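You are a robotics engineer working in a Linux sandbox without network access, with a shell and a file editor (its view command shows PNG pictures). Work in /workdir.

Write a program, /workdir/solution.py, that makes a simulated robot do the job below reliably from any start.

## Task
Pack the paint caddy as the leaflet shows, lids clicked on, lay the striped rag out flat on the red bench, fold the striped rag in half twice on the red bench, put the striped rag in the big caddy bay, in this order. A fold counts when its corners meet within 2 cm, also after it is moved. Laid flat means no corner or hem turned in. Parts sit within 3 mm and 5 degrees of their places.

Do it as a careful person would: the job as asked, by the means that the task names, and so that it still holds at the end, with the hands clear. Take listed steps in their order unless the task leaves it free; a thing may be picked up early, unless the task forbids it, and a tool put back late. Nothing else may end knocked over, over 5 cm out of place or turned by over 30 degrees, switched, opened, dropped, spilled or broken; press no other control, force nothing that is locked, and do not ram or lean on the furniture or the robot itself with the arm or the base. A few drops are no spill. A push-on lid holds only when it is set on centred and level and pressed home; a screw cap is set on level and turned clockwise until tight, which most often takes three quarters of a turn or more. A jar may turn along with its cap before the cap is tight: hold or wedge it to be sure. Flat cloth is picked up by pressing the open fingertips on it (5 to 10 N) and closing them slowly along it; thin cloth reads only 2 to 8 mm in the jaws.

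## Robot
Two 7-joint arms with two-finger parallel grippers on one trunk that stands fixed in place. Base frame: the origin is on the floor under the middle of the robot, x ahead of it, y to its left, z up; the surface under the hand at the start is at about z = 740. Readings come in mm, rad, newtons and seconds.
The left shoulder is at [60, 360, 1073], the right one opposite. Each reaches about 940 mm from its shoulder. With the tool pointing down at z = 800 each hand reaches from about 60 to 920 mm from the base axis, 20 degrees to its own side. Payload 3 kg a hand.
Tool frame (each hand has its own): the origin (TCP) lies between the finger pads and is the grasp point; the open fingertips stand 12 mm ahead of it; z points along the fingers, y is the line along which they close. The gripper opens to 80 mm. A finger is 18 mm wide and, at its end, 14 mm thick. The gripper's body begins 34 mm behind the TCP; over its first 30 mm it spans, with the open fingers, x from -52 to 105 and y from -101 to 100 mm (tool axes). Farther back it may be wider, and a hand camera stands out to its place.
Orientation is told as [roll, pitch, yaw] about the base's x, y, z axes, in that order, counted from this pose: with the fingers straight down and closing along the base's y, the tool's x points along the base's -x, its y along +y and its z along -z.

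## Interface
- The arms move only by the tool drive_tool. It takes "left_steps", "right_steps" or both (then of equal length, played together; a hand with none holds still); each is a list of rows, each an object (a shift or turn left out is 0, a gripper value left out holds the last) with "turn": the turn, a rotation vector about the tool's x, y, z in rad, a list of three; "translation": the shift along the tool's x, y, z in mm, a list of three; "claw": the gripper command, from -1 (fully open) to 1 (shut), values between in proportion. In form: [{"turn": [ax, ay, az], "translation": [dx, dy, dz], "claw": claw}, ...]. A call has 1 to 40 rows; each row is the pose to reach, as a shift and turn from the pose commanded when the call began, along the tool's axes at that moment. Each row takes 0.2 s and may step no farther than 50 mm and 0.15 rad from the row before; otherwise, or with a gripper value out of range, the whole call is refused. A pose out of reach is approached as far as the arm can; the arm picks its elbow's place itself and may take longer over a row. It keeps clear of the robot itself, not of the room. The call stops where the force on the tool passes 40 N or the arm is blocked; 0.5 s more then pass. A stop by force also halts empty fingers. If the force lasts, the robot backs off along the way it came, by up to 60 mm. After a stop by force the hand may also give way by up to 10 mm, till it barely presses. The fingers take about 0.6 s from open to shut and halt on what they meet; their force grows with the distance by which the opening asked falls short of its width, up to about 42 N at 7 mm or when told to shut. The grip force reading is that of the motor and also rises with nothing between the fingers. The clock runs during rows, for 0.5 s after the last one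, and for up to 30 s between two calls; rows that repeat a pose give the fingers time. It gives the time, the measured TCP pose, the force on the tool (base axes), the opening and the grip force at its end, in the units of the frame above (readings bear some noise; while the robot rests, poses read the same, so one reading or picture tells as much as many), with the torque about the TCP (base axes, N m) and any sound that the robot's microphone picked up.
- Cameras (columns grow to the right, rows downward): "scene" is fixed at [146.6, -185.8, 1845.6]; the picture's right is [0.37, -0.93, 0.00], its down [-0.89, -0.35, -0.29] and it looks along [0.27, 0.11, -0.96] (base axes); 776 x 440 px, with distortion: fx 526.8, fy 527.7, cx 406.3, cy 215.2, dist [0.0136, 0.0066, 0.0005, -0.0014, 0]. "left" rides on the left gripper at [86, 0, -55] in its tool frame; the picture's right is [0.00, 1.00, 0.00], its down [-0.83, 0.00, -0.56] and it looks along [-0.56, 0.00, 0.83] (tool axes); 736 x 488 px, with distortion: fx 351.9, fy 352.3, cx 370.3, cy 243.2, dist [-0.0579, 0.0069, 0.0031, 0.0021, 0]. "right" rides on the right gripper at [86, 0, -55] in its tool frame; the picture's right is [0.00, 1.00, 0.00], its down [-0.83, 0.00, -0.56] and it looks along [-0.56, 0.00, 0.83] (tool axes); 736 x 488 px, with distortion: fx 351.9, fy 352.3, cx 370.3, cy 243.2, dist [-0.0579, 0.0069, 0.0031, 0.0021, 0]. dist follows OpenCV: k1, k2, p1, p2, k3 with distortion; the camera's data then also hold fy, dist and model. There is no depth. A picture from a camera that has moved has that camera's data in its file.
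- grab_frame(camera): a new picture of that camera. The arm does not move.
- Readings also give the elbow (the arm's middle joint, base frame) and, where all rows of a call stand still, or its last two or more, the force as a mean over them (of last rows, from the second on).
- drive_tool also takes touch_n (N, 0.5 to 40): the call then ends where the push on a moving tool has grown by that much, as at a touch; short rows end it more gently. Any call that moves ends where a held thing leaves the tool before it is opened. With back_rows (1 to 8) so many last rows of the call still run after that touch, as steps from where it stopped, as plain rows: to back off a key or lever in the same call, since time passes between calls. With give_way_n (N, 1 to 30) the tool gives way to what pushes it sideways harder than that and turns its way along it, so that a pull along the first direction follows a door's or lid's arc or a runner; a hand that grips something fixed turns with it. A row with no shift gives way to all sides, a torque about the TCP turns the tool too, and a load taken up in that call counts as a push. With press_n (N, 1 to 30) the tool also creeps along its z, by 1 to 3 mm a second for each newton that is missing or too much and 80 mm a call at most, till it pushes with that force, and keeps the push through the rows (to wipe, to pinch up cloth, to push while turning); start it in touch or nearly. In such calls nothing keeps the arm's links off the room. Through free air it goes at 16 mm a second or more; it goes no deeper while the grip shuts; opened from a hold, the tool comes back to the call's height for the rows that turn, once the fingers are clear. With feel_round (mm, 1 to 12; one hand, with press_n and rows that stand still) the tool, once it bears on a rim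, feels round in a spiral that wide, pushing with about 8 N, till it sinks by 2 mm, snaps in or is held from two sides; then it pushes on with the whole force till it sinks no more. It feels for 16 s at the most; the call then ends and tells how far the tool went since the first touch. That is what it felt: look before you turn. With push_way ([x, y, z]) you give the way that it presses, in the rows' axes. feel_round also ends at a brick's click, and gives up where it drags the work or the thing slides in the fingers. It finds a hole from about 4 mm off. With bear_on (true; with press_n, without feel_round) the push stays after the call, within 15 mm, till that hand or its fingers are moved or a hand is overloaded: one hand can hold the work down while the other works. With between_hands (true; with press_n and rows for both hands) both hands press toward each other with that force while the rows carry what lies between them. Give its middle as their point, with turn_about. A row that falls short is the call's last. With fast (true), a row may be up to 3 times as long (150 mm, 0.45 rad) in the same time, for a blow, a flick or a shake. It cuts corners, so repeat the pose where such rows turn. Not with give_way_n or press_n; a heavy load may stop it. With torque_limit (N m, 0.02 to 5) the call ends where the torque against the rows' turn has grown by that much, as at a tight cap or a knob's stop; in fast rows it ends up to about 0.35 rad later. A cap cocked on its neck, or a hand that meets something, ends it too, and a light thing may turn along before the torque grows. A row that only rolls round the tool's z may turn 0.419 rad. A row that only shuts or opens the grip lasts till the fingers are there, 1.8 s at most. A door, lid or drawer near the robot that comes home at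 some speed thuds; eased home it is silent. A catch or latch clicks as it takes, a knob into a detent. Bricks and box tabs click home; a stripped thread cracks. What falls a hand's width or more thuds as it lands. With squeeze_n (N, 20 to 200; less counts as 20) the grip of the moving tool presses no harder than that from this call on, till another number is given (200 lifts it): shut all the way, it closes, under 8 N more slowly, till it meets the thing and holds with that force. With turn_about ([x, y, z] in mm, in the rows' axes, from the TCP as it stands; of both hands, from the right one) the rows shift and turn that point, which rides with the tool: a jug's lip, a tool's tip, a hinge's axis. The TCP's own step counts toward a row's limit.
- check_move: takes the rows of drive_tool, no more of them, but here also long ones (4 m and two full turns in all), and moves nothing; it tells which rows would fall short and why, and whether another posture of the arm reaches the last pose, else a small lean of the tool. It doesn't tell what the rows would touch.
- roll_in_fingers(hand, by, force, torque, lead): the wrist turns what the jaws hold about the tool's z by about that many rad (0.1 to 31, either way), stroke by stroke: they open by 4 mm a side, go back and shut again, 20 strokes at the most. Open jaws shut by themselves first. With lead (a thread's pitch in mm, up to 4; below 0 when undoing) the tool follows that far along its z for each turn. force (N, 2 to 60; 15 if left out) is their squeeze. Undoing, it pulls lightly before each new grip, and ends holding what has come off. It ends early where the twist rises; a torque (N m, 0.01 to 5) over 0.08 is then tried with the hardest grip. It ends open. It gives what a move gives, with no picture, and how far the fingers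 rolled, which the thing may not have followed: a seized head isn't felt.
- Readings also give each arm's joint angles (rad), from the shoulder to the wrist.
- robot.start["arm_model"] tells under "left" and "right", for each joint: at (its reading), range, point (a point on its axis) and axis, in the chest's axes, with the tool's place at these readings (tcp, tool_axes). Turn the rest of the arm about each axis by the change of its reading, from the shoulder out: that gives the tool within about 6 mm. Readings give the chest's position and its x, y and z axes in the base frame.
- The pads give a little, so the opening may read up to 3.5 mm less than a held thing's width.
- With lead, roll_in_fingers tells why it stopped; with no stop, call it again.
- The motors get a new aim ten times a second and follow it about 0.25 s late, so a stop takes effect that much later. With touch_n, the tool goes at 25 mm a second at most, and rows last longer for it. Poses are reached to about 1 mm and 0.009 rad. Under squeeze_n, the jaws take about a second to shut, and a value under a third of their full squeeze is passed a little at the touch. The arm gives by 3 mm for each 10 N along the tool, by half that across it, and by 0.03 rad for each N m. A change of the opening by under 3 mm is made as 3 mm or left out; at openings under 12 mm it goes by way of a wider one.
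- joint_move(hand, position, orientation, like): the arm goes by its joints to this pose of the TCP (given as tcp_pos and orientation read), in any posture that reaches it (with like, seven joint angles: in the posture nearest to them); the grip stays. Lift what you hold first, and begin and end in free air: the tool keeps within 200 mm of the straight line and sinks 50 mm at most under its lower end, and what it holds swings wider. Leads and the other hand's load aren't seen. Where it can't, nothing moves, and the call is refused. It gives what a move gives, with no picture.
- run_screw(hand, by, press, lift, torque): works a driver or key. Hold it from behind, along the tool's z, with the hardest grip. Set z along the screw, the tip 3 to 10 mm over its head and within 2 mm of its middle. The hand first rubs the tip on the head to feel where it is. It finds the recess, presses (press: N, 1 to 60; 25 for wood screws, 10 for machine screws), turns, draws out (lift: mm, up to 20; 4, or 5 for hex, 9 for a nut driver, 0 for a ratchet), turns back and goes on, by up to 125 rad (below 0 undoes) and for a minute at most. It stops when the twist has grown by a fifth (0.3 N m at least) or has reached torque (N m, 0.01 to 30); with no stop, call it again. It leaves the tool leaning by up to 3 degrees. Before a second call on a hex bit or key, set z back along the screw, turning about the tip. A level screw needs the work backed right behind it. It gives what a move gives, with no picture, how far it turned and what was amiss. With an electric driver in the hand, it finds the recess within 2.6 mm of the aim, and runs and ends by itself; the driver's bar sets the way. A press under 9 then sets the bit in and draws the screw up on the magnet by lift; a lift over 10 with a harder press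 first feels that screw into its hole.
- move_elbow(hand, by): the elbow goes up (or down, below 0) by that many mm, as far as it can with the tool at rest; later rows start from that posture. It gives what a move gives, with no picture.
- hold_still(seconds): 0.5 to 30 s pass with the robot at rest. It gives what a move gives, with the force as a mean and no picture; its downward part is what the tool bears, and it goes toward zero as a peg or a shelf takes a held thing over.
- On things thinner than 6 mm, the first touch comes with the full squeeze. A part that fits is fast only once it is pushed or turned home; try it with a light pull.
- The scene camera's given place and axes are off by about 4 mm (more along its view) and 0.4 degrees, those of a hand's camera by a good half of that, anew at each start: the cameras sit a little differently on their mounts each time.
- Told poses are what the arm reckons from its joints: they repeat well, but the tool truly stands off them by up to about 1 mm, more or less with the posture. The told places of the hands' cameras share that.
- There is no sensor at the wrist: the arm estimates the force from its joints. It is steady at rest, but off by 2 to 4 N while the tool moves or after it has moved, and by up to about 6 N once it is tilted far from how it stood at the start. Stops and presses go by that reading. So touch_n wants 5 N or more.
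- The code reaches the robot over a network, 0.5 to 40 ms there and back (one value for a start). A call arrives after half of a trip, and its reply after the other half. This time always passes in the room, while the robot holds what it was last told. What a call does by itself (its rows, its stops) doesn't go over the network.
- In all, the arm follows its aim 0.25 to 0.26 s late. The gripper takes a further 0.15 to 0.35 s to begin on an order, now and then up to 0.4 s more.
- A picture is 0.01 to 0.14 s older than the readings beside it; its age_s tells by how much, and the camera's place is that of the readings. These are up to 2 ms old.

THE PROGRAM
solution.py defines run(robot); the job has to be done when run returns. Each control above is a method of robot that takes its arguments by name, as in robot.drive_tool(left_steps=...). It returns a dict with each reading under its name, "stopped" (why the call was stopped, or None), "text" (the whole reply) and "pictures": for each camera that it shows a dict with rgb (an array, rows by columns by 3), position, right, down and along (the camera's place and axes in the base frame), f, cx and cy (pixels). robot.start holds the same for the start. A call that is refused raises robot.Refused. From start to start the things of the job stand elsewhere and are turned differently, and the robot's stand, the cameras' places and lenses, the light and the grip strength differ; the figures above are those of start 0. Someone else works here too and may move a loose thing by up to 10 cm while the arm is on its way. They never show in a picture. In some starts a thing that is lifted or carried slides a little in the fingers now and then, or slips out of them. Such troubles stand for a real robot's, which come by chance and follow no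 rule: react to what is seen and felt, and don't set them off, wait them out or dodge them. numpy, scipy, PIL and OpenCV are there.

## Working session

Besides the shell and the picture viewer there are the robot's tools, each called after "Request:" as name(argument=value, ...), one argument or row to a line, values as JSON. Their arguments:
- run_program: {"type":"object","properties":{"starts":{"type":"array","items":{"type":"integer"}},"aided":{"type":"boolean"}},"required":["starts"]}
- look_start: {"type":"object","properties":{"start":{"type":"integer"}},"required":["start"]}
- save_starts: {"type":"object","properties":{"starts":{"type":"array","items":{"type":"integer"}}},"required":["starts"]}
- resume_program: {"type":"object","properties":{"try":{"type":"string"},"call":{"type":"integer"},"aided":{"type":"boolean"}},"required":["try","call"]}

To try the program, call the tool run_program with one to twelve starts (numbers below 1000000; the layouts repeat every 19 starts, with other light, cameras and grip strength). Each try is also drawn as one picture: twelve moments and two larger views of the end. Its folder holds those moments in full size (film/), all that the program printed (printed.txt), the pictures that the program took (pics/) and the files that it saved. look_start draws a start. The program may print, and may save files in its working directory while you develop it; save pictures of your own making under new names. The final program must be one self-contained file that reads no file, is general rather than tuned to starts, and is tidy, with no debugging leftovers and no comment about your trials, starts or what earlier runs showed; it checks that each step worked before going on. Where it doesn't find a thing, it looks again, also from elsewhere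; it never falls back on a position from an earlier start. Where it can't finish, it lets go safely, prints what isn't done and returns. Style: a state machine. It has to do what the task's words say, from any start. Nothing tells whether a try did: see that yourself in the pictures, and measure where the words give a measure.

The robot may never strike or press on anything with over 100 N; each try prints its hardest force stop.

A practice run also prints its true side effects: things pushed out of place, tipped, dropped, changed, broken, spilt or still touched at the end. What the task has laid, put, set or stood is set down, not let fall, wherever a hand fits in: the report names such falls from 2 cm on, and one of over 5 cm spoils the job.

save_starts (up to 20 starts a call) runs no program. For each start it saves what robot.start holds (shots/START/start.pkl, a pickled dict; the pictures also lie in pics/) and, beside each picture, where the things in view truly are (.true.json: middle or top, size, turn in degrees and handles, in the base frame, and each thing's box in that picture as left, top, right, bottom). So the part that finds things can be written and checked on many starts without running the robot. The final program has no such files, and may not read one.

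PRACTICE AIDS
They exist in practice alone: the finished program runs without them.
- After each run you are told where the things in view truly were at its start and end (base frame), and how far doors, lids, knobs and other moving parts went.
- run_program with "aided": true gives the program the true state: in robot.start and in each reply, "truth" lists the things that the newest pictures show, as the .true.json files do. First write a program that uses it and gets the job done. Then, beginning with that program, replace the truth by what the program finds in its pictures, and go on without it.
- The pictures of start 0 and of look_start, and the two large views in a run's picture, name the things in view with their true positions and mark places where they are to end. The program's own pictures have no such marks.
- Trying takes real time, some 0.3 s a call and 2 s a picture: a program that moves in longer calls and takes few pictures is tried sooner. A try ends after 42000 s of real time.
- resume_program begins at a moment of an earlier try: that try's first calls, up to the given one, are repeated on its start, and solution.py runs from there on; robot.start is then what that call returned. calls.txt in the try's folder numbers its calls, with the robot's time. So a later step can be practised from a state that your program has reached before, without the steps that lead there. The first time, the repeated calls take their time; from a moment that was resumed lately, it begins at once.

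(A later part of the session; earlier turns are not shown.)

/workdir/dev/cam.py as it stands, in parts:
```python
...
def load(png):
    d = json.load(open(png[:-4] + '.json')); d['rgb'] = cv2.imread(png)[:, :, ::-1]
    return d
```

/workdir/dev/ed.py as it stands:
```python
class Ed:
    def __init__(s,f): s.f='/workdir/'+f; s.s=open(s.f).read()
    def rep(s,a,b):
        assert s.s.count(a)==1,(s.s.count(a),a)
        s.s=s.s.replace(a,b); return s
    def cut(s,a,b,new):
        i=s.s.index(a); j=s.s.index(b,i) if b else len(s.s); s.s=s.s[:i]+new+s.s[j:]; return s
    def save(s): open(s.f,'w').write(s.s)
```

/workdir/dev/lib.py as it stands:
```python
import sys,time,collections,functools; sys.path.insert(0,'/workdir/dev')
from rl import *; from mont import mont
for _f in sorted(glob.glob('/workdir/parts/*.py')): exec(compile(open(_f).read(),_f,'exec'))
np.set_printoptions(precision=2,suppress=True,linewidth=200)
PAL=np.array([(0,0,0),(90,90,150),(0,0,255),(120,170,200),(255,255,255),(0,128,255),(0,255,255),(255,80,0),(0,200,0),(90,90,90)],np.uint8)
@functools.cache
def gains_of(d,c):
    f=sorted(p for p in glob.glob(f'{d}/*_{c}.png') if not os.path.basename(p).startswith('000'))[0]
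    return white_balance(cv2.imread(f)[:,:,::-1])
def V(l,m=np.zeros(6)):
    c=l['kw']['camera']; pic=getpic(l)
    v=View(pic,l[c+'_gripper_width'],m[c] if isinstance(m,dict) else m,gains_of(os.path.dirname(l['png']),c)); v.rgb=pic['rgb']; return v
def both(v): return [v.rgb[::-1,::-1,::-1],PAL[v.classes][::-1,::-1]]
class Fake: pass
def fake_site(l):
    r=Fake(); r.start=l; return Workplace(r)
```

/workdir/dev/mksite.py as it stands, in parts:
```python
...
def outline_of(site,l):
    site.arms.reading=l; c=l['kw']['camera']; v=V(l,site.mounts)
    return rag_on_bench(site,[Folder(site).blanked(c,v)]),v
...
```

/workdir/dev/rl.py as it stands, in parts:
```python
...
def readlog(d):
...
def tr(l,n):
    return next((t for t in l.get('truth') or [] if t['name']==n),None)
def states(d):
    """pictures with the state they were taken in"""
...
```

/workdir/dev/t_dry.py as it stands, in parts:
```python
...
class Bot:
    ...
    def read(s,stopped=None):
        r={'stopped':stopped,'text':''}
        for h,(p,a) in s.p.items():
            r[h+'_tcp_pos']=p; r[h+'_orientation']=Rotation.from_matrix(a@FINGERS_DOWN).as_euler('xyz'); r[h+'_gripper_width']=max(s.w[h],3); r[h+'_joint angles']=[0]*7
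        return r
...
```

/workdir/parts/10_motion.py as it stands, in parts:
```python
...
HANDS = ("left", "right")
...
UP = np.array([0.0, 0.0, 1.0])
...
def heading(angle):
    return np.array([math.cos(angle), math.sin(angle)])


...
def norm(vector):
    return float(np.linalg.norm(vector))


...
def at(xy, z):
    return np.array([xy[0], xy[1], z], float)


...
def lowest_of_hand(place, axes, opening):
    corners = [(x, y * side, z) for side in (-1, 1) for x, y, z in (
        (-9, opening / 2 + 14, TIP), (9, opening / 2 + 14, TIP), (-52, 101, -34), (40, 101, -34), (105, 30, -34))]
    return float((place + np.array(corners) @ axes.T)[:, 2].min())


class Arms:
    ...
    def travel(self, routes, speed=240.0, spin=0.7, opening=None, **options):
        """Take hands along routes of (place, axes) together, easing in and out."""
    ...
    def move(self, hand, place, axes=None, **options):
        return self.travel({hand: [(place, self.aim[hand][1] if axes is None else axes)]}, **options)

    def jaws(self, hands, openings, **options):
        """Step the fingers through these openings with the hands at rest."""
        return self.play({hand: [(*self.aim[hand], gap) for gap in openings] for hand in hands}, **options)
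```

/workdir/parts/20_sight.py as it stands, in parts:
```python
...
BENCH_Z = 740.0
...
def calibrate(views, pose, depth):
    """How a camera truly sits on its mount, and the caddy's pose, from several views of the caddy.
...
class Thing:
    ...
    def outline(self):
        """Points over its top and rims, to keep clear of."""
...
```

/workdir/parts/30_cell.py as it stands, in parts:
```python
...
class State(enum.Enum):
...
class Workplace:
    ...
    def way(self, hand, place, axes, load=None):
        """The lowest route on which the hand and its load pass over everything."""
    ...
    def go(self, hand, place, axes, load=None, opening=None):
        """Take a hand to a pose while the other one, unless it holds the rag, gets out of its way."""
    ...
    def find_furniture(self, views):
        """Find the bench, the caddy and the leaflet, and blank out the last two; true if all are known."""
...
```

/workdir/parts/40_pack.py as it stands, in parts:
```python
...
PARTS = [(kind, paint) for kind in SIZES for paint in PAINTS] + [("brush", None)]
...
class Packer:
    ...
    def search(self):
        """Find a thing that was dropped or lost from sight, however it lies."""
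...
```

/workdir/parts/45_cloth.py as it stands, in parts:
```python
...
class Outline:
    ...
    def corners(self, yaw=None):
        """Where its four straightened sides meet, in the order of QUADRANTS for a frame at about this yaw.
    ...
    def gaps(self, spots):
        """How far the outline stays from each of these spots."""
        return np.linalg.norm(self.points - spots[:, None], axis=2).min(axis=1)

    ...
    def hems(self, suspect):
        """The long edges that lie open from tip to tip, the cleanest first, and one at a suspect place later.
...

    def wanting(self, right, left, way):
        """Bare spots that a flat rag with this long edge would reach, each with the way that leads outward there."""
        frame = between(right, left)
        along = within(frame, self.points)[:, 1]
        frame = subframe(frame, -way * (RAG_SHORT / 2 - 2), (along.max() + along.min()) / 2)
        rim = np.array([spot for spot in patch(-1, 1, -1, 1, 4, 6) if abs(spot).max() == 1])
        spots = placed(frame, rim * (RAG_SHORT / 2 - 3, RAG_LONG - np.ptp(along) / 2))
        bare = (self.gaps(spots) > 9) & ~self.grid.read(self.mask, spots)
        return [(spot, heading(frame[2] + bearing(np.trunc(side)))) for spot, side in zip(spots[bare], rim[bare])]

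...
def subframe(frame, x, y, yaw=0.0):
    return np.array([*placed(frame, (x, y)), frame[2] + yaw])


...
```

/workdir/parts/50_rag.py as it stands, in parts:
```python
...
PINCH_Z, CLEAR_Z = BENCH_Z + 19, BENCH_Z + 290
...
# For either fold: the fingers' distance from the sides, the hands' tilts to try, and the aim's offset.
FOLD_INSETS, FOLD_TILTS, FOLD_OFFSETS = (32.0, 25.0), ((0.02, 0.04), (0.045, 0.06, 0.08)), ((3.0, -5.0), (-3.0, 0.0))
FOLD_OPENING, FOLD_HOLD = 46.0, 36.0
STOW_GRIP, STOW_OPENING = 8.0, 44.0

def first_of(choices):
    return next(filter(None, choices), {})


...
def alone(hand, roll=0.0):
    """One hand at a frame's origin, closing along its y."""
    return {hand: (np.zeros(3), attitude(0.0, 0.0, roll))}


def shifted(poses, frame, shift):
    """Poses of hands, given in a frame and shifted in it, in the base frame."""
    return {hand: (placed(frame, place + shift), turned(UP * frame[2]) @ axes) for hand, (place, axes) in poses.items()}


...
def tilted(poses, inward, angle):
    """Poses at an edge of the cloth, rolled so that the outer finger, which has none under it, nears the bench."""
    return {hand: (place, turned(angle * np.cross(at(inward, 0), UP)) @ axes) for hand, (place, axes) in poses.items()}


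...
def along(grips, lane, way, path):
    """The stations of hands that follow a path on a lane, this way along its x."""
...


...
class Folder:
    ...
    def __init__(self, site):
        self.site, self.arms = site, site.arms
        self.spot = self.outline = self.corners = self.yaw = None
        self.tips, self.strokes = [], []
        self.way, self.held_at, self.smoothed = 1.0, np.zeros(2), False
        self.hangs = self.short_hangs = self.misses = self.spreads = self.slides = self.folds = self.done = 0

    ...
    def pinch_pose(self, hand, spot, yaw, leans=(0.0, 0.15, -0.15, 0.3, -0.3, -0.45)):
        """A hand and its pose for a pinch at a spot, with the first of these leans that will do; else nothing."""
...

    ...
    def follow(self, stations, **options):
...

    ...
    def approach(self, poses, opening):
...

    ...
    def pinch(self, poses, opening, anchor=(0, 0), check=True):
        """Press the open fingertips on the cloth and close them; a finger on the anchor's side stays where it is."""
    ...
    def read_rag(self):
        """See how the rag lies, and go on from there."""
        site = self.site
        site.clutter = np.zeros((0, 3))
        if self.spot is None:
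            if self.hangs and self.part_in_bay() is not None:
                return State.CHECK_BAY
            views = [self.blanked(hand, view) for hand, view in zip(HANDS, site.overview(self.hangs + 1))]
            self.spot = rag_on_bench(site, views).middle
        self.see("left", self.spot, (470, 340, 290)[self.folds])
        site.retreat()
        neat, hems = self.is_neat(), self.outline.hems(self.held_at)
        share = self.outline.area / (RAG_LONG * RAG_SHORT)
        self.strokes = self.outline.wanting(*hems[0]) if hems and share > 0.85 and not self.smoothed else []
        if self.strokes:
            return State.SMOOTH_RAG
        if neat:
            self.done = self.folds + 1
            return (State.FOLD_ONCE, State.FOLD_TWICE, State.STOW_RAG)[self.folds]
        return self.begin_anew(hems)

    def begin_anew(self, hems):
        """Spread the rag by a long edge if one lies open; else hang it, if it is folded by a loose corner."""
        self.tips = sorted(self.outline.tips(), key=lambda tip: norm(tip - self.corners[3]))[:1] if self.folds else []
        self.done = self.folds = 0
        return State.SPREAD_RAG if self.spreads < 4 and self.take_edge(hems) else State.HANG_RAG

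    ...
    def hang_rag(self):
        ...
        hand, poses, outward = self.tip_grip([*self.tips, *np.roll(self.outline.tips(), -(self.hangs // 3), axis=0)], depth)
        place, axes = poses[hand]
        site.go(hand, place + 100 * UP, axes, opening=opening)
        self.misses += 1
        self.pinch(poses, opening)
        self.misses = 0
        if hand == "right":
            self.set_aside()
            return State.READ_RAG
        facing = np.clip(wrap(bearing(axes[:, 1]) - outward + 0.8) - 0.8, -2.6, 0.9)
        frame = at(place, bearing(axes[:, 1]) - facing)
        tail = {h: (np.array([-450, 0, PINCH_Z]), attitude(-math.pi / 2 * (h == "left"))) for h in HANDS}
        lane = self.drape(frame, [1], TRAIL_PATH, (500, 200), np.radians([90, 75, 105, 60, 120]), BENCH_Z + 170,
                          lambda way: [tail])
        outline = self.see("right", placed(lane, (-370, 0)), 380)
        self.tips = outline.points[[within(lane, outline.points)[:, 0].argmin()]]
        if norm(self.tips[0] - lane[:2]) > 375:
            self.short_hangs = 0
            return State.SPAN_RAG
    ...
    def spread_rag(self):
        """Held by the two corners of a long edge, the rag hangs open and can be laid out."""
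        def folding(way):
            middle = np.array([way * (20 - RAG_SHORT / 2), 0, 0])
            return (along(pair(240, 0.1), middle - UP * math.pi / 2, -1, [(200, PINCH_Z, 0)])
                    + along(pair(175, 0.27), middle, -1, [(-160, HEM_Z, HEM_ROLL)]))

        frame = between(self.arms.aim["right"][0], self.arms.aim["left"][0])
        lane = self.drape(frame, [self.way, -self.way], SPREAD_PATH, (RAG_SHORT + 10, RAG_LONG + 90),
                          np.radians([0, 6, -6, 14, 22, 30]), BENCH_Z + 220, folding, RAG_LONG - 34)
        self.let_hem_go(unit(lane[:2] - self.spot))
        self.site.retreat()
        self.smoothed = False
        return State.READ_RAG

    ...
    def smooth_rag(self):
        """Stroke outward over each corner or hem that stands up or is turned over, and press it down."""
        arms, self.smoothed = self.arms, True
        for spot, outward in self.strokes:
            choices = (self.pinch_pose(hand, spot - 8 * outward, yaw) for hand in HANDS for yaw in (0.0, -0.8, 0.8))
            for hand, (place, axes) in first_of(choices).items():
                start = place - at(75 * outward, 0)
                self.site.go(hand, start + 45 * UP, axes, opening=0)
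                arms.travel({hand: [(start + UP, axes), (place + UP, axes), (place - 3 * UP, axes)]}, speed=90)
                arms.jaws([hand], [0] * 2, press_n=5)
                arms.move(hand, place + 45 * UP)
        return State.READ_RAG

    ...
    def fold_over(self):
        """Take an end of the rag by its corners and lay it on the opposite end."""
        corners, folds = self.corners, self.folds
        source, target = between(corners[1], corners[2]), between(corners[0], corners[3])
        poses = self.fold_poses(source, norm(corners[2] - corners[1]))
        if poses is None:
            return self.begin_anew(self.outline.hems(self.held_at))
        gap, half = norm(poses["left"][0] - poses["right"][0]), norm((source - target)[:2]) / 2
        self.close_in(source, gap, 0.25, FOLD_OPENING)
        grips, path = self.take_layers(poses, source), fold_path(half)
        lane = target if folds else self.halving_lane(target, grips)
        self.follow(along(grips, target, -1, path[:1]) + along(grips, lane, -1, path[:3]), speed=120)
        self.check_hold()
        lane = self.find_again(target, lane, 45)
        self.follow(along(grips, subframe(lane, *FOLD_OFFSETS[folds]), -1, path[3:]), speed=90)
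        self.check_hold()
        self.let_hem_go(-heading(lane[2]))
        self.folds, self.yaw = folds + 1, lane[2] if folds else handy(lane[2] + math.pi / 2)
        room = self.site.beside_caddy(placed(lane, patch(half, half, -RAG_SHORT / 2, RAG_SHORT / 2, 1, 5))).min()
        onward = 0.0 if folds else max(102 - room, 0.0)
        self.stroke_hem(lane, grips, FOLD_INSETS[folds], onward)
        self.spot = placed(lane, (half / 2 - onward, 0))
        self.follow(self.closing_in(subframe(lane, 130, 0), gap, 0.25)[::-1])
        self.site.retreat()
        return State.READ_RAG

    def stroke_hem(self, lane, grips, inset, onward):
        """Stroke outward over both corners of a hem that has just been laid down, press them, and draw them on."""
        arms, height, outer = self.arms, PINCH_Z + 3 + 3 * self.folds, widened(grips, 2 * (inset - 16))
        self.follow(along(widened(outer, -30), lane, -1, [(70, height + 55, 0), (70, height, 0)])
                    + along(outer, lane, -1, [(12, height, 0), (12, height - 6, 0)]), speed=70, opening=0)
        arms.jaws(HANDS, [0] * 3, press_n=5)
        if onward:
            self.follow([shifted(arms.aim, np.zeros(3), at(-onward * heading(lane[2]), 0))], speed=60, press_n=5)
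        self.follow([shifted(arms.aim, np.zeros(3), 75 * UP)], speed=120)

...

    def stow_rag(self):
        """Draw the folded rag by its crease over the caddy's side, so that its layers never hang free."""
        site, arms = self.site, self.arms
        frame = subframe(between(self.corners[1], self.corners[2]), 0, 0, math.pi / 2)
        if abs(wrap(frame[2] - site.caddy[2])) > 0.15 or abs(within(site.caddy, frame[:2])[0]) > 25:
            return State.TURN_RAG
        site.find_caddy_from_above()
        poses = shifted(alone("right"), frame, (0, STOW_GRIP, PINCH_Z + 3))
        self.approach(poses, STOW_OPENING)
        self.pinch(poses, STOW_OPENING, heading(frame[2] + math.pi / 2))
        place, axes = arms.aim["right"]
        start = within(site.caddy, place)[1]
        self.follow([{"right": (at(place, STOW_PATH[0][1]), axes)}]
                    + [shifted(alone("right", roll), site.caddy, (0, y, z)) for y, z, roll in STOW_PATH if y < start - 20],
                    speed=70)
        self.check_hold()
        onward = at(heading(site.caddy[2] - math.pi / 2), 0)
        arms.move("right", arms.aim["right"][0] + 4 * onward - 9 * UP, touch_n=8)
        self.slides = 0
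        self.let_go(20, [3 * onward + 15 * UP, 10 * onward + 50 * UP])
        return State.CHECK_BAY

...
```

```bash
cd /workdir && python3 - <<'EOF'
import glob,re,ast,numpy as np
for d in sorted(glob.glob('runs/03[12]_start*/')+glob.glob('runs/026_start*/')):
    for line in open(d+'printed.txt'):
        if line.startswith('TRUE 0'):
            c=np.array(ast.literal_eval(re.search(r'\[\[.*?\]\]',line).group(0)),float)
            L=np.linalg.norm(np.roll(c,-1,0)-c,axis=1).round()
            print(d[5:-1],L,'diag',np.linalg.norm(c[:2]-c[2:],axis=1).round(),'z',c[:,2]-740,'y',c[:,1].round(),line.split()[-2:])
EOF
python3 - <<'EOF'
import json,glob
f=glob.glob('/workdir/shots/0/pics/*scene*.true.json')[0]
j=json.load(open(f)); j=j if isinstance(j,list) else j.get('things',j)
print([t for t in j if 'rag' in t['name']])
import sys; sys.path.insert(0,'/workdir/dev')
from rl import *
L=readlog('/workdir/runs/032_start82'); print(tr(L[-1],'striped rag'))
EOF
```

```text
026_start26 [275. 407. 277. 428.] diag [514. 486.] z [ 1. 13.  1. 16.] y [421. 399.  -8.  -7.] ['0.97', '756.0']
026_start26 [275. 407. 277. 428.] diag [514. 486.] z [ 1. 13.  1. 16.] y [421. 399.  -8.  -7.] ['0.97', '756.0']
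026_start32 [270. 426. 289. 429.] diag [506. 516.] z [17.  4.  1.  1.] y [ 28. 163. 533. 390.] ['0.98', '757.0']
026_start33 [284. 421. 289. 434.] diag [522. 508.] z [1. 3. 2. 2.] y [-50. -10. 410. 382.] ['0.98', '752.0']
026_start42 [290. 430. 280. 422.] diag [521. 504.] z [5. 5. 1. 1.] y [-29. -26. 404. 393.] ['0.98', '754.0']
031_start53 [287. 434. 280. 429.] diag [516. 516.] z [7. 6. 1. 1.] y [474. 452.  20.  46.] ['0.98', '755.0']
031_start54 [256. 427. 293. 428.] diag [505. 511.] z [1. 6. 1. 1.] y [-81. -77. 350. 346.] ['0.97', '755.0']
031_start57 [281. 422. 288. 425.] diag [518. 502.] z [ 4. 16. 13.  1.] y [449. 411.  -9.  26.] ['0.98', '756.0']
031_start57 [290. 422. 288. 425.] diag [518. 508.] z [ 4. 12. 14.  1.] y [449. 411.  -9.  26.] ['0.98', '755.0']
031_start59 [285. 424. 278. 431.] diag [518. 504.] z [ 2.  8.  5. 17.] y [ 41.  66. 489. 471.] ['0.98', '757.0']
032_start76 [288. 433. 287. 432.] diag [516. 523.] z [14.  1.  1.  4.] y [  9.  32. 463. 439.] ['0.98', '754.0']
032_start76 [273. 422. 269. 430.] diag [519. 489.] z [ 1. 16. 14. 14.] y [427. 444.  26.   2.] ['0.95', '756.0']
032_start76 [273. 424. 273. 430.] diag [523. 489.] z [ 1. 16. 10. 14.] y [427. 444.  25.   2.] ['0.95', '756.0']
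032_start77 [283. 436. 279. 426.] diag [520. 509.] z [ 3. 15. 12.  2.] y [441. 489.  59.  22.] ['0.97', '756.0']
032_start77 [282. 431. 270. 423.] diag [517. 500.] z [ 2. 10. 12. 15.] y [419. 457.  30.   2.] ['0.96', '756.0']
032_start80 [278. 433. 277. 431.] diag [523. 505.] z [ 9.  2.  1. 18.] y [ 43.  -6. 418. 464.] ['0.97', '758.0']
032_start82 [284. 429. 294. 419.] diag [521. 505.] z [ 4.  3. 11.  1.] y [124.  92. 517. 540.] ['0.97', '751.0']
032_start82 [297. 431. 283. 431.] diag [527. 513.] z [1. 2. 4. 3.] y [520. 547. 118.  93.] ['0.98', '753.0']
032_start84 [268. 432. 287. 426.] diag [517. 505.] z [ 8.  3. 10. 15.] y [ 68.  25. 448. 489.] ['0.96', '758.0']
032_start87 [283. 429. 291. 427.] diag [522. 508.] z [ 6.  1. 12.  3.] y [ 14. -13. 412. 438.] ['0.98', '752.0']
032_start90 [265. 423. 276. 431.] diag [515. 496.] z [19.  1.  9. 18.] y [  8. -21. 395. 434.] ['0.95', '759.0']
032_start93 [291. 423. 288. 427.] diag [522. 507.] z [1. 1. 9. 1.] y [455. 462.  40.  29.] ['0.97', '751.0']
[{'name': 'striped rag', 'centre': [531.0, 46.0, 756.0], 'corners': [[405.0, 51.0, 744.0], [608.0, -45.0, 751.0], [686.0, 87.0, 741.0], [401.0, 100.0, 741.0]], 'top_z': 794.0, 'own_corners': [[411.0, 56.0, 741.0], [493.0, 109.0, 742.0], [686.0, 87.0, 741.0], [578.0, -31.0, 777.0]], 'lies_open': 0.23, 'box': [325, 110, 422, 223]}]
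{'name': 'striped rag', 'centre': [508.0, -132.0, 750.0], 'corners': [[391.0, -71.0, 747.0], [410.0, -217.0, 747.0], [617.0, -197.0, 754.0], [601.0, -46.0, 752.0]], 'top_z': 767.0, 'own_corners': [[604.0, -61.0, 760.0], [605.0, -52.0, 747.0], [604.0, -50.0, 751.0], [601.0, -46.0, 752.0]], 'lies_open': 0.26}
```

```bash
cd /workdir && cp parts/50_rag.py dev/50_rag_032.py.txt
cd dev && python3 - <<'EOF'
from ed import Ed
Ed('parts/45_cloth.py').rep('''    def wanting(self, right, left, way):
        """Bare spots that a flat rag with this long edge would reach, each with the way that leads outward there."""''','''    def wanting(self, right, left, way, corners):
        """Bare spots, or corners, that a flat rag with this long edge would reach, each with its outward way."""''').rep('''        bare = (self.gaps(spots) > 9) & ~self.grid.read(self.mask, spots)
''','''        bare = (self.gaps(spots) > 9) & ~self.grid.read(self.mask, spots) | corners & (abs(rim).min(axis=1) == 1)
''').save()
e=Ed('parts/50_rag.py')
e.rep("((3.0, -5.0), (-3.0, 0.0))","((6.0, -9.0), (-3.0, 0.0))")
e.rep("STOW_GRIP, STOW_OPENING = 8.0, 44.0","STOW_HOLD, STOW_OPENING, STOW_TILT = 30.0, 44.0, 0.09")
e.rep('''        self.way, self.held_at, self.smoothed = 1.0, np.zeros(2), False
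''','''        self.way, self.held_at, self.smoothed = 1.0, np.zeros(2), 0
''')
e.rep('''        self.strokes = self.outline.wanting(*hems[0]) if hems and share > 0.85 and not self.smoothed else []
        if self.strokes:
            return State.SMOOTH_RAG
''','''        if hems and share > 0.85 and self.smoothed < (1 if neat else 2):
            self.strokes = self.outline.wanting(*hems[0], corners=not self.smoothed)
            return State.SMOOTH_RAG
''')
e.rep('''        """Spread the rag by a long edge if one lies open; else hang it, if it is folded by a loose corner."""
''','''        """Spread the rag by a long edge if one lies open; else hang it, if it is folded near a loose corner."""
''')
e.rep('''        self.done = self.folds = 0
        return State.SPREAD_RAG if''','''        self.short_hangs, self.done, self.folds = 2 * (self.folds == 2), 0, 0
        return State.SPREAD_RAG if''')
e.rep("        self.smoothed = False\n","        self.smoothed = 0\n")
e.cut("        arms, self.smoothed = self.arms, True\n","        return State.READ_RAG\n\n    # -- folding",'''        arms, self.smoothed = self.arms, self.smoothed + 1
        for spot, outward in self.strokes:
            choices = (self.pinch_pose(hand, spot - 10 * outward, yaw) for hand in HANDS for yaw in (0.0, -0.8, 0.8))
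            for hand, (place, axes) in first_of(choices).items():
                place = place + UP * (BENCH_Z + 5 - lowest_of_hand(place, axes, 0))
                start = place - at(75 * outward, 0)
                self.site.go(hand, start + 45 * UP, axes, opening=0)
                arms.travel({hand: [(start, axes), (place, axes)]}, speed=90)
                arms.jaws([hand], [0] * 2, press_n=5)
                arms.move(hand, place + 45 * UP)
''')
e.rep('''        self.follow(along(grips, subframe(lane, *FOLD_OFFSETS[folds]), -1, path[3:]), speed=90)
''','''        flush = folds * (norm(corners[3] - corners[0]) - norm(corners[2] - corners[1])) / 2
        self.follow(along(grips, subframe(lane, *np.add(FOLD_OFFSETS[folds], (0, flush))), -1, path[3:]), speed=90)
''')
e.rep("PINCH_Z + 3 + 3 * self.folds, widened","PINCH_Z + 3 * self.folds, widened").rep("(12, height - 6, 0)]","(12, height - 3, 0)]")
e.rep('''        poses = shifted(alone("right"), frame, (0, STOW_GRIP, PINCH_Z + 3))
        self.approach(poses, STOW_OPENING)
        self.pinch(poses, STOW_OPENING, heading(frame[2] + math.pi / 2))
''','''        self.take_crease(frame)
''')
e.rep('''    def stow_rag(self):
''','''    def take_crease(self, frame):
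        inward = heading(frame[2] + math.pi / 2)
        poses = shifted(alone("right"), frame, (0, STOW_HOLD - STOW_OPENING / 2, PINCH_Z + 3))
        self.approach(poses, STOW_OPENING)
        self.pinch(tilted(poses, inward, STOW_TILT), STOW_OPENING, inward)

    def stow_rag(self):
''')
e.save()
EOF
cd /workdir; grep -n "STOW_RAG" -A14 runs/032_start82/printed.txt | tail -32 | cut -c1-170; grep -n "Setback" runs/032_start{76,80,82,84,86,87,93}/printed.txt | cut -c1-170
```

```text
641-== READ_RAG  3829
642-  #519 t=763.8 r=6.4 L14 [592.5, 179.3, 937.0] o[0.005, 0.501, 0.004] F[-0.2, 2.7, 1.2] w79.6  
643-  #520 pic left
644-QUAD 2 True [[151.0, 153.0], [222.0, 218.0]] [7.0, 4.0, 3.0, 2.0] 0.998
645-TRUE 2 [[603, 267, 756], [607, 268, 741], [606, 275, 745], [603, 280, 746]] xy 13 3d 16 0.26 762.0
646:== STOW_RAG  3837
647-== TURN_RAG  3837
648-  #521 t=767.1 r=8.5 L13 [515.0, 187.7, 801.3] o[0.004, 0.002, -1.402] F[-1.4, -1.1, 0.7] w79.6  
649-  #522 t=769.2 r=7.5 L3 [514.7, 187.4, 760.7] o[0.002, 0.002, -1.406] F[-0.7, -0.4, 0.4] w79.6 {'touch_n': 10} 
650-  #523 t=770.3 r=9.4 L3 [514.5, 187.7, 756.0] o[0.002, 0.002, -1.406] F[-0.7, 0.5, 2.2] w79.6 {'press_n': 6} 
651-  #524 t=771.6 r=16.9 L4 [514.4, 179.6, 755.4] o[0.002, 0.0, -1.564] F[-0.4, 2.2, 7.1] w79.4 {'press_n': 6} 
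652-  #525 t=773.3 r=14.3 L6 [514.0, 180.3, 823.8] o[0.0, 0.0, -1.562] F[-0.7, 0.4, 0.7] w79.6  
653-== READ_RAG  3894
654-  #526 t=776.6 r=10.2 L14 [593.4, 179.7, 937.8] o[-0.002, 0.508, -0.003] F[-1.3, 3.2, 1.4] w79.6  
655-  #527 pic left
656-QUAD 2 True [[149.0, 154.0], [221.0, 219.0]] [6.0, 3.0, 3.0, 3.0] 1.0
657-TRUE 2 [[614, 245, 755], [618, 245, 741], [618, 253, 745], [616, 257, 746]] xy 12 3d 15 0.27 762.0
658:== STOW_RAG  3905
659-  #528 t=780.6 r=9.9 L13 [401.7, 680.7, 998.7] o[0.0, 0.005, 0.499] F[-0.6, -0.4, 0.3] w79.6 R13 [581.9, -129.9, 984.9] o[0.003, 0.499, 0.002] F[1.5, -0.3, -0.6] w80.
660-  #529 pic right
661-  #530 t=782.9 r=6.2 R8 [515.6, 111.6, 852.6] o[0.0, -0.002, 0.016] F[1.9, -0.7, 0.0] w44.0  
662-  #531 t=784.1 r=3.7 R3 [515.5, 110.9, 784.1] o[0.0, 0.0, 0.014] F[0.1, -0.6, 1.1] w44.0  
663-  #532 t=786.3 r=15.6 R2 [515.1, 111.5, 761.9] o[0.0, 0.0, 0.014] F[-0.6, -0.1, 1.9] w44.0 {'touch_n': 10} 
664-  #533 t=787.4 r=11.8 R3 [515.4, 112.2, 756.5] o[0.0, 0.0, 0.014] F[0.6, -0.9, 1.8] w44.0 {'press_n': 8.0} 
665-  #534 t=790.9 r=42.9 R14 [516.9, 131.7, 755.7] o[0.007, -0.003, 0.012] F[0.8, -3.8, 8.2] w3.3 {'press_n': 8.0} 
666-  #535 pic right
667-  #536 t=796.8 r=86.0 R27 [513.1, -187.2, 771.0] o[-0.307, 0.005, 0.0] F[-0.4, 3.0, 0.5] w3.3  
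668-  #537 pic right
669-  #538 t=798.1 r=19.4 R1 [513.8, -189.7, 766.1] o[-0.306, 0.006, 0.0] F[-1.4, 1.8, 1.4] w3.3 {'touch_n': 8} ["stopped in row 1 (right hand): the force on the tool cha
670-  #539 t=799.2 r=17.2 R1 [513.6, -190.2, 767.9] o[-0.302, 0.003, -0.002] F[-1.1, -0.7, 6.5] w19.8  
671-  #540 t=800.7 r=13.1 R5 [512.8, -200.5, 815.3] o[-0.305, 0.005, 0.0] F[-1.4, 0.6, -1.0] w20.2  
672-== CHECK_BAY  4135
runs/032_start76/printed.txt:20:Setback in SURVEY: the left camera's pictures of the caddy disagree
runs/032_start76/printed.txt:35:Setback in SURVEY: the left camera's pictures of the caddy disagree
runs/032_start76/printed.txt:50:Setback in SURVEY: the left camera's pictures of the caddy disagree
runs/032_start76/printed.txt:276:Setback in HANG_RAG: the rag is not in the left hand
runs/032_start80/printed.txt:262:Setback in HANG_RAG: the rag is not in the left hand
runs/032_start80/printed.txt:298:Setback in HANG_RAG: the rag is not in the left hand
runs/032_start82/printed.txt:20:Setback in SURVEY: the left camera's pictures of the caddy disagree
runs/032_start82/printed.txt:153:Setback in SEAT_POT: the move was stopped (stopped in row 12 (right hand): the held thing left the tool; the commanded pose is now the me
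runs/032_start82/printed.txt:614:Setback in FOLD_TWICE: a hand fell short of its aim
runs/032_start82/printed.txt:620:Setback in READ_RAG: a hand fell short of its aim
runs/032_start84/printed.txt:20:Setback in SURVEY: the left camera's pictures of the caddy disagree
runs/032_start84/printed.txt:35:Setback in SURVEY: the left camera's pictures of the caddy disagree
runs/032_start84/printed.txt:50:Setback in SURVEY: the left camera's pictures of the caddy disagree
runs/032_start86/printed.txt:20:Setback in SURVEY: the left camera's pictures of the caddy disagree
runs/032_start86/printed.txt:35:Setback in SURVEY: the left camera's pictures of the caddy disagree
runs/032_start86/printed.txt:50:Setback in SURVEY: the left camera's pictures of the caddy disagree
runs/032_start86/printed.txt:372:Setback in READ_RAG: the move was stopped (stopped in row 14 (left hand): the force on the tool passed its limit at 51 N (the readings ar
runs/032_start86/printed.txt:465:Setback in SPREAD_RAG: the move was stopped (stopped in row 13 (left hand): the held thing left the tool; the commanded pose is now the m
runs/032_start87/printed.txt:20:Setback in SURVEY: the left camera's pictures of the caddy disagree
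runs/032_start87/printed.txt:230:Setback in FIT_LID: the move was stopped (stopped in row 11 (right hand): the held thing left the tool; the commanded pose is now the mea
runs/032_start87/printed.txt:275:Setback in FIT_LID: the move was stopped (stopped in row 4 (right hand): the held thing left the tool; the commanded pose is now the meas
runs/032_start87/printed.txt:681:Setback in SPAN_RAG: the rag is not in the right hand
runs/032_start93/printed.txt:20:Setback in SURVEY: the left camera's pictures of the caddy disagree
runs/032_start93/printed.txt:35:Setback in SURVEY: the left camera's pictures of the caddy disagree
```

```bash
cd /workdir && cat dev/mksite.py; grep -n "def calibrate" -A48 parts/20_sight.py; grep -n "^class View" -A112 parts/20_sight.py
```

```text
from lib import *
def mksite(d):
    f=d+'/site.pkl'
    S=states(d)
    site=fake_site(S[0][1]); site.packed=set(PARTS)
    if not os.path.exists(f):
        R=[l for s,l in S if s==S[0][0]]
        site.find_furniture([V(l) for l in R[:-6]])
        cal=lambda ls,c:max((calibrate([V(l) for l in ls],c,dp) for dp in (-8,0,8)),key=lambda r:r[2])
        fit={h:cal([l for l in R[-6:] if l['kw']['camera']==h],site.caddy) for h in HANDS}
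        t=tr(next(l for s,l in S if s.startswith('READ_RAG')),'paint caddy'); c=np.array([*t.get('centre',t.get('top'))[:2],fit['right'][1][2]])
        pickle.dump(dict(bench=site.bench,leaflet=site.leaflet,caddy=c,mounts={h:fit[h][0] for h in HANDS}),open(f,'wb'))
    site.__dict__.update(pickle.load(open(f,'rb')))
    return site,S
def outline_of(site,l):
    site.arms.reading=l; c=l['kw']['camera']; v=V(l,site.mounts)
    return rag_on_bench(site,[Folder(site).blanked(c,v)]),v
def code(d):
    s,_=mksite(d); a=lambda v:f'np.array({np.round(v,5).tolist()})'
    return f"""
def dev_site(robot):
    robot.start = robot.hold_still(seconds=0.5); site = Workplace(robot); site.packed = set(PARTS)
    site.bench, site.caddy, site.leaflet = {a(s.bench)}, {a(s.caddy)}, {a(s.leaflet)}
    site.mounts = dict(right={a(s.mounts['right'])}, left={a(s.mounts['left'])})
    site.gains = dict(right={a(gains_of(d+'/pics','right'))}, left={a(gains_of(d+'/pics','left'))})
    return site
"""
if __name__=='__main__':
    if len(sys.argv)==2: open('/workdir/dev/site.py.txt','w').write(code(sys.argv[1]))
    else:
        for d in sys.argv[1:]: mksite(d)
317:def calibrate(views, pose, depth):
318-    """How a camera truly sits on its mount, and the caddy's pose, from several views of the caddy.
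319-
320-    The search begins with the camera shifted by a depth along its view.
321-    """
322-    def errors(values):
323-        parts = [values[3:6] / 4, values[6:] / 0.01]
324-        for view, (found, pixels) in zip(views, traces):
325-            view.remount(values[3:])
326-            parts.append(edge_errors(view, values[:3], found, pixels))
327-        return np.concatenate(parts)
328-
329-    values = np.array([*pose, 0, 0, depth, 0, 0, 0])
330-    for view in views:
331-        view.remount(values[3:])
332-    yaws = pose[2] + np.radians(np.arange(-2, 2.1, 0.5))
333-    guesses = [match_pattern([view], CADDY_PATTERN, CADDY_TOP, pose, 14, yaws, 1.0)[0] for view in views]
334-    guesses = [fit_edges(view, guess, CADDY_EDGES)[0] for view, guess in zip(views, guesses)]
335-    for reach, loss in ((3.5, "soft_l1"), (3.5, "soft_l1"), (3.0, "cauchy"), (2.5, "cauchy")):
336-        traces = [trace_edges(view, guess, CADDY_EDGES, reach) for view, guess in zip(views, guesses)]
337-        values = least_squares(errors, values, loss=loss, f_scale=0.4,
338-                               x_scale=(1, 1, 0.01, 1, 1, 1, 0.005, 0.005, 0.005)).x
339-        left = errors(values)[6:]
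340-        guesses = [values[:3]] * len(views)
341-    return values[3:], values[:3], float(np.mean(abs(left) < 0.8)) if len(left) > 200 else 0.0
342-
343-
344-# ---------------------------------------------------------------- pots and lids
345-
346-SIZES = {"pot": (26.0, 62.0), "lid": (29.0, 15.0)}
347-POT_BAND = (-19.0, 16.5)
348-GLARED = {GREEN: [WHITE], BLUE: [WHITE], YELLOW: [WHITE, WOOD], ORANGE: [WHITE, UNKNOWN]}
349-TINTED = {GREEN: [], BLUE: [], YELLOW: [WOOD, UNKNOWN], ORANGE: [WOOD, UNKNOWN]}
350-BLANK, PAINTED, GLOSSY, PLAIN, RING = range(5)
351-
352-
353-class Thing:
354-    """A pot, lid or brush: its middle, and its axes as columns (z is up when it stands)."""
355-
356-    def __init__(self, kind, paint, middle, axes=np.eye(3)):
357-        self.kind, self.paint = kind, paint
358-        self.middle, self.axes = np.array(middle, float), axes
359-
360-    @property
361-    def name(self):
362-        return self.kind, self.paint
363-
364-    @property
365-    def tilt(self):
32:class View:
33-    """A picture of a hand's camera with its geometry, each pixel classed by its colour."""
34-
35-    def __init__(self, picture, opening, mount, gains):
36-        self.smooth = cv2.GaussianBlur((np.asarray(picture["rgb"]) * gains / 255).astype(np.float32), (0, 0), 0.8)
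37-        u, _, vt = np.linalg.svd(np.array([picture[k] for k in ("right", "down", "along")], float))
38-        self.told = np.array(picture["position"], float), u @ vt
39-        self.lens = np.array([[picture["f"], 0, picture["cx"]],
40-                              [0, picture.get("fy", picture["f"]), picture["cy"]], [0, 0, 1.0]])
41-        self.distortion = np.array(picture.get("dist", np.zeros(5)), float)
42-        self.remount(mount)
43-        self.classes = self._classify()
44-        self._hide_fingers(opening)
45-
46-    def remount(self, mount):
47-        """Correct the told pose by a shift and a turn of the camera on its mount."""
48-        place, axes = self.told
49-        self.place = place + mount[:3] @ axes
50-        self.axes = turned(mount[3:]) @ axes
51-
52-    def _classify(self):
53-        hue, saturation, value = cv2.split(cv2.cvtColor(self.smooth, cv2.COLOR_RGB2HSV))
54-        hue = (hue + 60) % 360 - 60
55-        reddish = (hue > -25) & (hue < 15) & (saturation > 0.2)
56-        bench_hue, bench_saturation = 9.0, 0.43
57-        if reddish.mean() > 0.08:
58-            bench_hue, bench_saturation = np.median(hue[reddish]), np.median(saturation[reddish])
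59-        warm = np.clip(bench_hue + 5.5, 12.5, 17.0)
60-        classes = np.full(hue.shape, UNKNOWN, np.uint8)
61-        classes[(hue > -25) & (hue <= warm + 3)] = BENCH
62-        classes[(hue > -25) & (hue <= warm) & (saturation > min(bench_saturation + 0.1, 0.56))] = RED
63-        classes[(hue > 26) & (hue < 62)] = WOOD
64-        classes[(hue > warm) & (hue < 29) & (saturation > 0.4)] = ORANGE
65-        classes[(hue > 38) & (hue < 68) & (saturation > np.clip(0.47 - 0.012 * (hue - 42), 0.33, 1))] = YELLOW
66-        classes[saturation < 0.2] = WHITE
67-        classes[(hue >= 68) & (hue < 170) & (saturation > 0.13)] = GREEN
68-        classes[(hue > 190) & (hue < 245) & (saturation > 0.2)] = BLUE
69-        classes[value < 0.09] = UNKNOWN
70-        return classes
71-
72-    def _hide_fingers(self, opening):
73-        pad = [(-2, 14), (16, 14), (16, -10), (-2, -10)]
74-        shank = [(3, -8), (16, 14), (29, -34), (29, -45), (8, -45)]
75-        for side in (-1, 1):
76-            for outline in (pad, shank):
77-                points = np.array([(x, side * (opening / 2 + y), z) for y, z in outline for x in (-12, 12)])
78-                pixels = self._pixels((points - CAMERA_PLACE) @ CAMERA_AXES.T)
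79-                hull = cv2.convexHull(pixels.round().astype(np.int32))
80-                cv2.fillConvexPoly(self.classes, hull, HIDDEN)
81-                cv2.polylines(self.classes, [hull], True, HIDDEN, 10)
82-
83-    def hide(self, points):
84-        """Leave out of account the part of the picture that these points span."""
85-        cv2.fillConvexPoly(self.classes, cv2.convexHull(self.project(points).round().astype(np.int32)), HIDDEN)
86-
87-    def _pixels(self, local):
88-        depth = np.maximum(local[..., 2], np.linalg.norm(local[..., :2], axis=-1) / 3 + 1e-6)
89-        x, y = local[..., 0] / depth, local[..., 1] / depth
90-        k1, k2, p1, p2, k3 = self.distortion
91-        r2 = x * x + y * y
92-        gain = 1 + r2 * (k1 + r2 * (k2 + r2 * k3))
93-        bent = np.stack([x * gain + 2 * p1 * x * y + p2 * (r2 + 2 * x * x),
94-                         y * gain + 2 * p2 * x * y + p1 * (r2 + 2 * y * y)], -1)
95-        return bent * np.diag(self.lens)[:2] + self.lens[:2, 2]
96-
97-    def project(self, points):
98-        return self._pixels((np.asarray(points, float) - self.place) @ self.axes.T)
99-
100-    def rays(self, pixels):
101-        pixels = np.asarray(pixels, float).reshape(-1, 1, 2)
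102-        flat = cv2.undistortPoints(pixels, self.lens, self.distortion).reshape(-1, 2)
103-        return np.column_stack([flat, np.ones(len(flat))]) @ self.axes
104-
105-    def onto(self, pixels, z):
106-        """Where the rays of these pixels pass the height z."""
107-        rays = self.rays(pixels)
108-        return self.place + rays * ((z - self.place[2]) / rays[:, 2])[:, None]
109-
110-    def classes_at(self, points):
111-        column, row = np.moveaxis(self.project(points).round().astype(int), -1, 0)
112-        rows, columns = self.classes.shape
113-        inside = (column >= 0) & (column < columns) & (row >= 0) & (row < rows)
114-        found = self.classes[row.clip(0, rows - 1), column.clip(0, columns - 1)]
115-        return np.where(inside, found, HIDDEN).astype(np.uint8)
116-
117-    def colours_at(self, points):
118-        """Colours at a two-dimensional array of points."""
119-        return cv2.remap(self.smooth, self.project(points).astype(np.float32), None, cv2.INTER_LINEAR)
120-
121-    def edges_near(self, points, normals, reach):
122-        """The sharpest change of colour along the normal of each point, and whether there is one."""
123-        offsets = np.linspace(-reach, reach, 25)
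124-        lines = points[:, None] + normals[:, None] * offsets[:, None]
125-        colours = np.log(self.colours_at(lines) + 0.03)
126-        slope = np.linalg.norm(ndimage.gaussian_filter1d(colours, 1.2, axis=1, order=1, mode="nearest"), axis=2)
127-        peak = slope.argmax(axis=1).clip(1, len(offsets) - 2)
128-        before, top, after = (slope[np.arange(len(points)), peak + k] for k in (-1, 0, 1))
129-        found = (self.classes_at(lines) != HIDDEN).all(axis=1) & (peak > 2) & (peak < len(offsets) - 3)
130-        found &= top / (offsets[1] - offsets[0]) > 0.05
131-        fine = peak + 0.5 * (after - before) / np.maximum(2 * top - before - after, 1e-6)
132-        return points + normals * np.interp(fine, np.arange(len(offsets)), offsets)[:, None], found
133-
134-
135-class Grid:
136-    """Square cells over the bench; the first index runs along x, the second along y."""
137-
138-    def __init__(self, middle, reach, cell):
139-        self.cell = cell
140-        self.half = int(math.ceil(reach / cell))
141-        self.origin = np.asarray(middle, float)[:2] - self.half * cell
142-        self.xy = self.origin + cell * np.moveaxis(np.indices((2 * self.half + 1,) * 2), 0, -1)
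143-
144-    def level(self, z):
```

```bash
cd /workdir/dev && cat > t_mount.py <<'EOF'
from mksite import *
import re
run=sys.argv[1]
for s in sys.argv[2:]:
    d=f'/workdir/runs/{run}_start{s}'
    S=states(d); 
    # last calibration triples of each hand
    sv=[l for st,l in S if st.startswith('SURVEY')]
    first=next(l['n'] for st,l in S if not st.startswith(('SURVEY','RECOVER')))
    sv=[l for l in sv if l['n']<first]
    site=fake_site(S[0][1]); site.packed=set(PARTS); site.find_furniture([V(l) for l in sv[:4]])
    cal=lambda ls,c:max((calibrate([V(l) for l in ls],c,dp) for dp in (-8,0,8)),key=lambda r:r[2])
    fr=cal(sv[4:7],site.caddy); fl=cal(sv[-3:],fr[1]); site.mounts=dict(left=fl[0],right=fr[0])
    t=tr(sv[-1],'paint caddy')
    print(s,'R',fr[0][:3],fr[0][3:]*1e3,round(fr[2],2),'L',fl[0][:3],fl[0][3:]*1e3,round(fl[2],2),'caddy R/L-true',fr[1][:2]-t.get('centre',t.get('top'))[:2],fl[1][:2]-t.get('centre',t.get('top'))[:2])
    t=tr(next(l for s_,l in S if s_.startswith('READ_RAG')),'paint caddy'); site.caddy=np.array([*t.get('centre',t.get('top'))[:2],fr[1][2]])
    pickle.dump(dict(bench=site.bench,leaflet=site.leaflet,caddy=site.caddy,mounts=site.mounts),open(d+'/site.pkl','wb'))
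    prev=''
    for st,l in S:
        if st.startswith('READ_RAG') and prev.startswith(('FOLD','TURN','SMOOTH')):
            try: o,v=outline_of(site,l)
            except Setback: continue
            t=tr(l,'striped rag'); c=np.array(t['corners']); k=o.corners()
            e=np.array([k[np.linalg.norm(k-p[:2],axis=1).argmin()]-p[:2] for p in c])
            print('   ',prev[:9],'mid-centre',(o.middle-t['centre'][:2]).round(1),'corner err median',np.median(e,axis=0).round(1))
        prev=st
EOF
(python3 t_mount.py 032 76 77 80 82 > /tmp/a.txt 2>&1 &  python3 t_mount.py 032 84 87 90 93 > /tmp/b.txt 2>&1; wait); cat /tmp/a.txt /tmp/b.txt
```

```text
76 R [ 1.97 -0.09 -1.45] [-1.62 -2.68  0.23] 0.88 L [ 9.    0.73 -4.27] [ -3.58  10.27 -19.8 ] 0.51 caddy R/L-true [0.27 0.05] [0.16 2.13]
    FOLD_ONCE mid-centre [-2.6  1.5] corner err median [-1.6  0.4]
    FOLD_TWIC mid-centre [-5.7  9.7] corner err median [-2.4  1.7]
    FOLD_ONCE mid-centre [-1.9  1.6] corner err median [-1.2  1.3]
    FOLD_TWIC mid-centre [-2.3  6.2] corner err median [2.8 5. ]
77 R [-1.9  -0.74  1.38] [ 5.64 -7.97  6.45] 0.94 L [ 0.09  0.93 -0.56] [-2.65  1.76 -4.92] 0.78 caddy R/L-true [0.22 0.05] [-0.    0.24]
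    FOLD_ONCE mid-centre [ 0.  -2.3] corner err median [ 1.  -2.8]
    FOLD_TWIC mid-centre [-2.8 -2.4] corner err median [-0.3  0.1]
    FOLD_ONCE mid-centre [-2.1 -3.1] corner err median [-1.2 -2.4]
    FOLD_TWIC mid-centre [-3. -1.] corner err median [-0.5  2.6]
80 R [-0.11 -0.86 -0.9 ] [ 3.89 -3.87  0.3 ] 0.91 L [-1.17 -0.21  3.33] [-0.85  3.06  2.46] 0.85 caddy R/L-true [ 0.11 -0.  ] [-0.66  0.31]
    FOLD_ONCE mid-centre [ 0.3 -2.8] corner err median [ 0.  -0.6]
    FOLD_TWIC mid-centre [-3.4 -2.3] corner err median [1.6 3.2]
82 R [-2.86 -0.87 -2.92] [ 5.06 -5.22  5.09] 0.89 L [ 0.21  1.99 -1.81] [ 1.64 -2.91  7.87] 0.71 caddy R/L-true [-0.97  0.05] [3.4 0.9]
    FOLD_ONCE mid-centre [12.2 -1.3] corner err median [4.1 1.6]
    FOLD_ONCE mid-centre [ 4.2 -1.3] corner err median [2.6 0.9]
    FOLD_TWIC mid-centre [ -4.7 -33.2] corner err median [ -6.4 -22.2]
84 R [0.54 2.82 0.14] [-3.59 -3.4  -2.27] 0.95 L [-0.47  2.22  1.22] [-1.71  0.97 -4.74] 0.56 caddy R/L-true [ 1.55 -0.45] [-0.2   0.89]
    FOLD_ONCE mid-centre [ 1.9 -1.5] corner err median [ 0.7 -1.2]
    FOLD_TWIC mid-centre [-1.4  0.1] corner err median [2.6 1.9]
87 R [2.38 0.67 1.62] [  0.66   2.15 -10.04] 0.97 L [ 0.61  0.22 -2.82] [-0.83 -5.06  5.53] 0.71 caddy R/L-true [0.89 0.36] [0.74 0.5 ]
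    FOLD_ONCE mid-centre [-0.2 -3.4] corner err median [ 0.1 -0.9]
    FOLD_TWIC mid-centre [-1.2 -1.9] corner err median [-1.5  0. ]
90 R [-1.82  1.38 -2.11] [ -0.88 -12.22   0.7 ] 0.93 L [1.36 0.27 2.27] [ 0.28  6.75 -4.12] 0.83 caddy R/L-true [-0.32 -0.6 ] [1.2  0.72]
    FOLD_ONCE mid-centre [ 1.7 -2.3] corner err median [1.2 1.5]
    FOLD_TWIC mid-centre [-1.2 -1.1] corner err median [1.7 2.9]
93 R [-0.39 -1.53 -2.21] [ 2.06 -1.12  1.58] 0.97 L [2.53 0.48 4.71] [-0.43 -1.98  3.04] 0.62 caddy R/L-true [-0.39  0.74] [0.52 0.1 ]
    FOLD_ONCE mid-centre [-0.2 -4.3] corner err median [ 0.  -1.2]
    FOLD_TWIC mid-centre [-2.  -3.2] corner err median [2.9 2.6]
```

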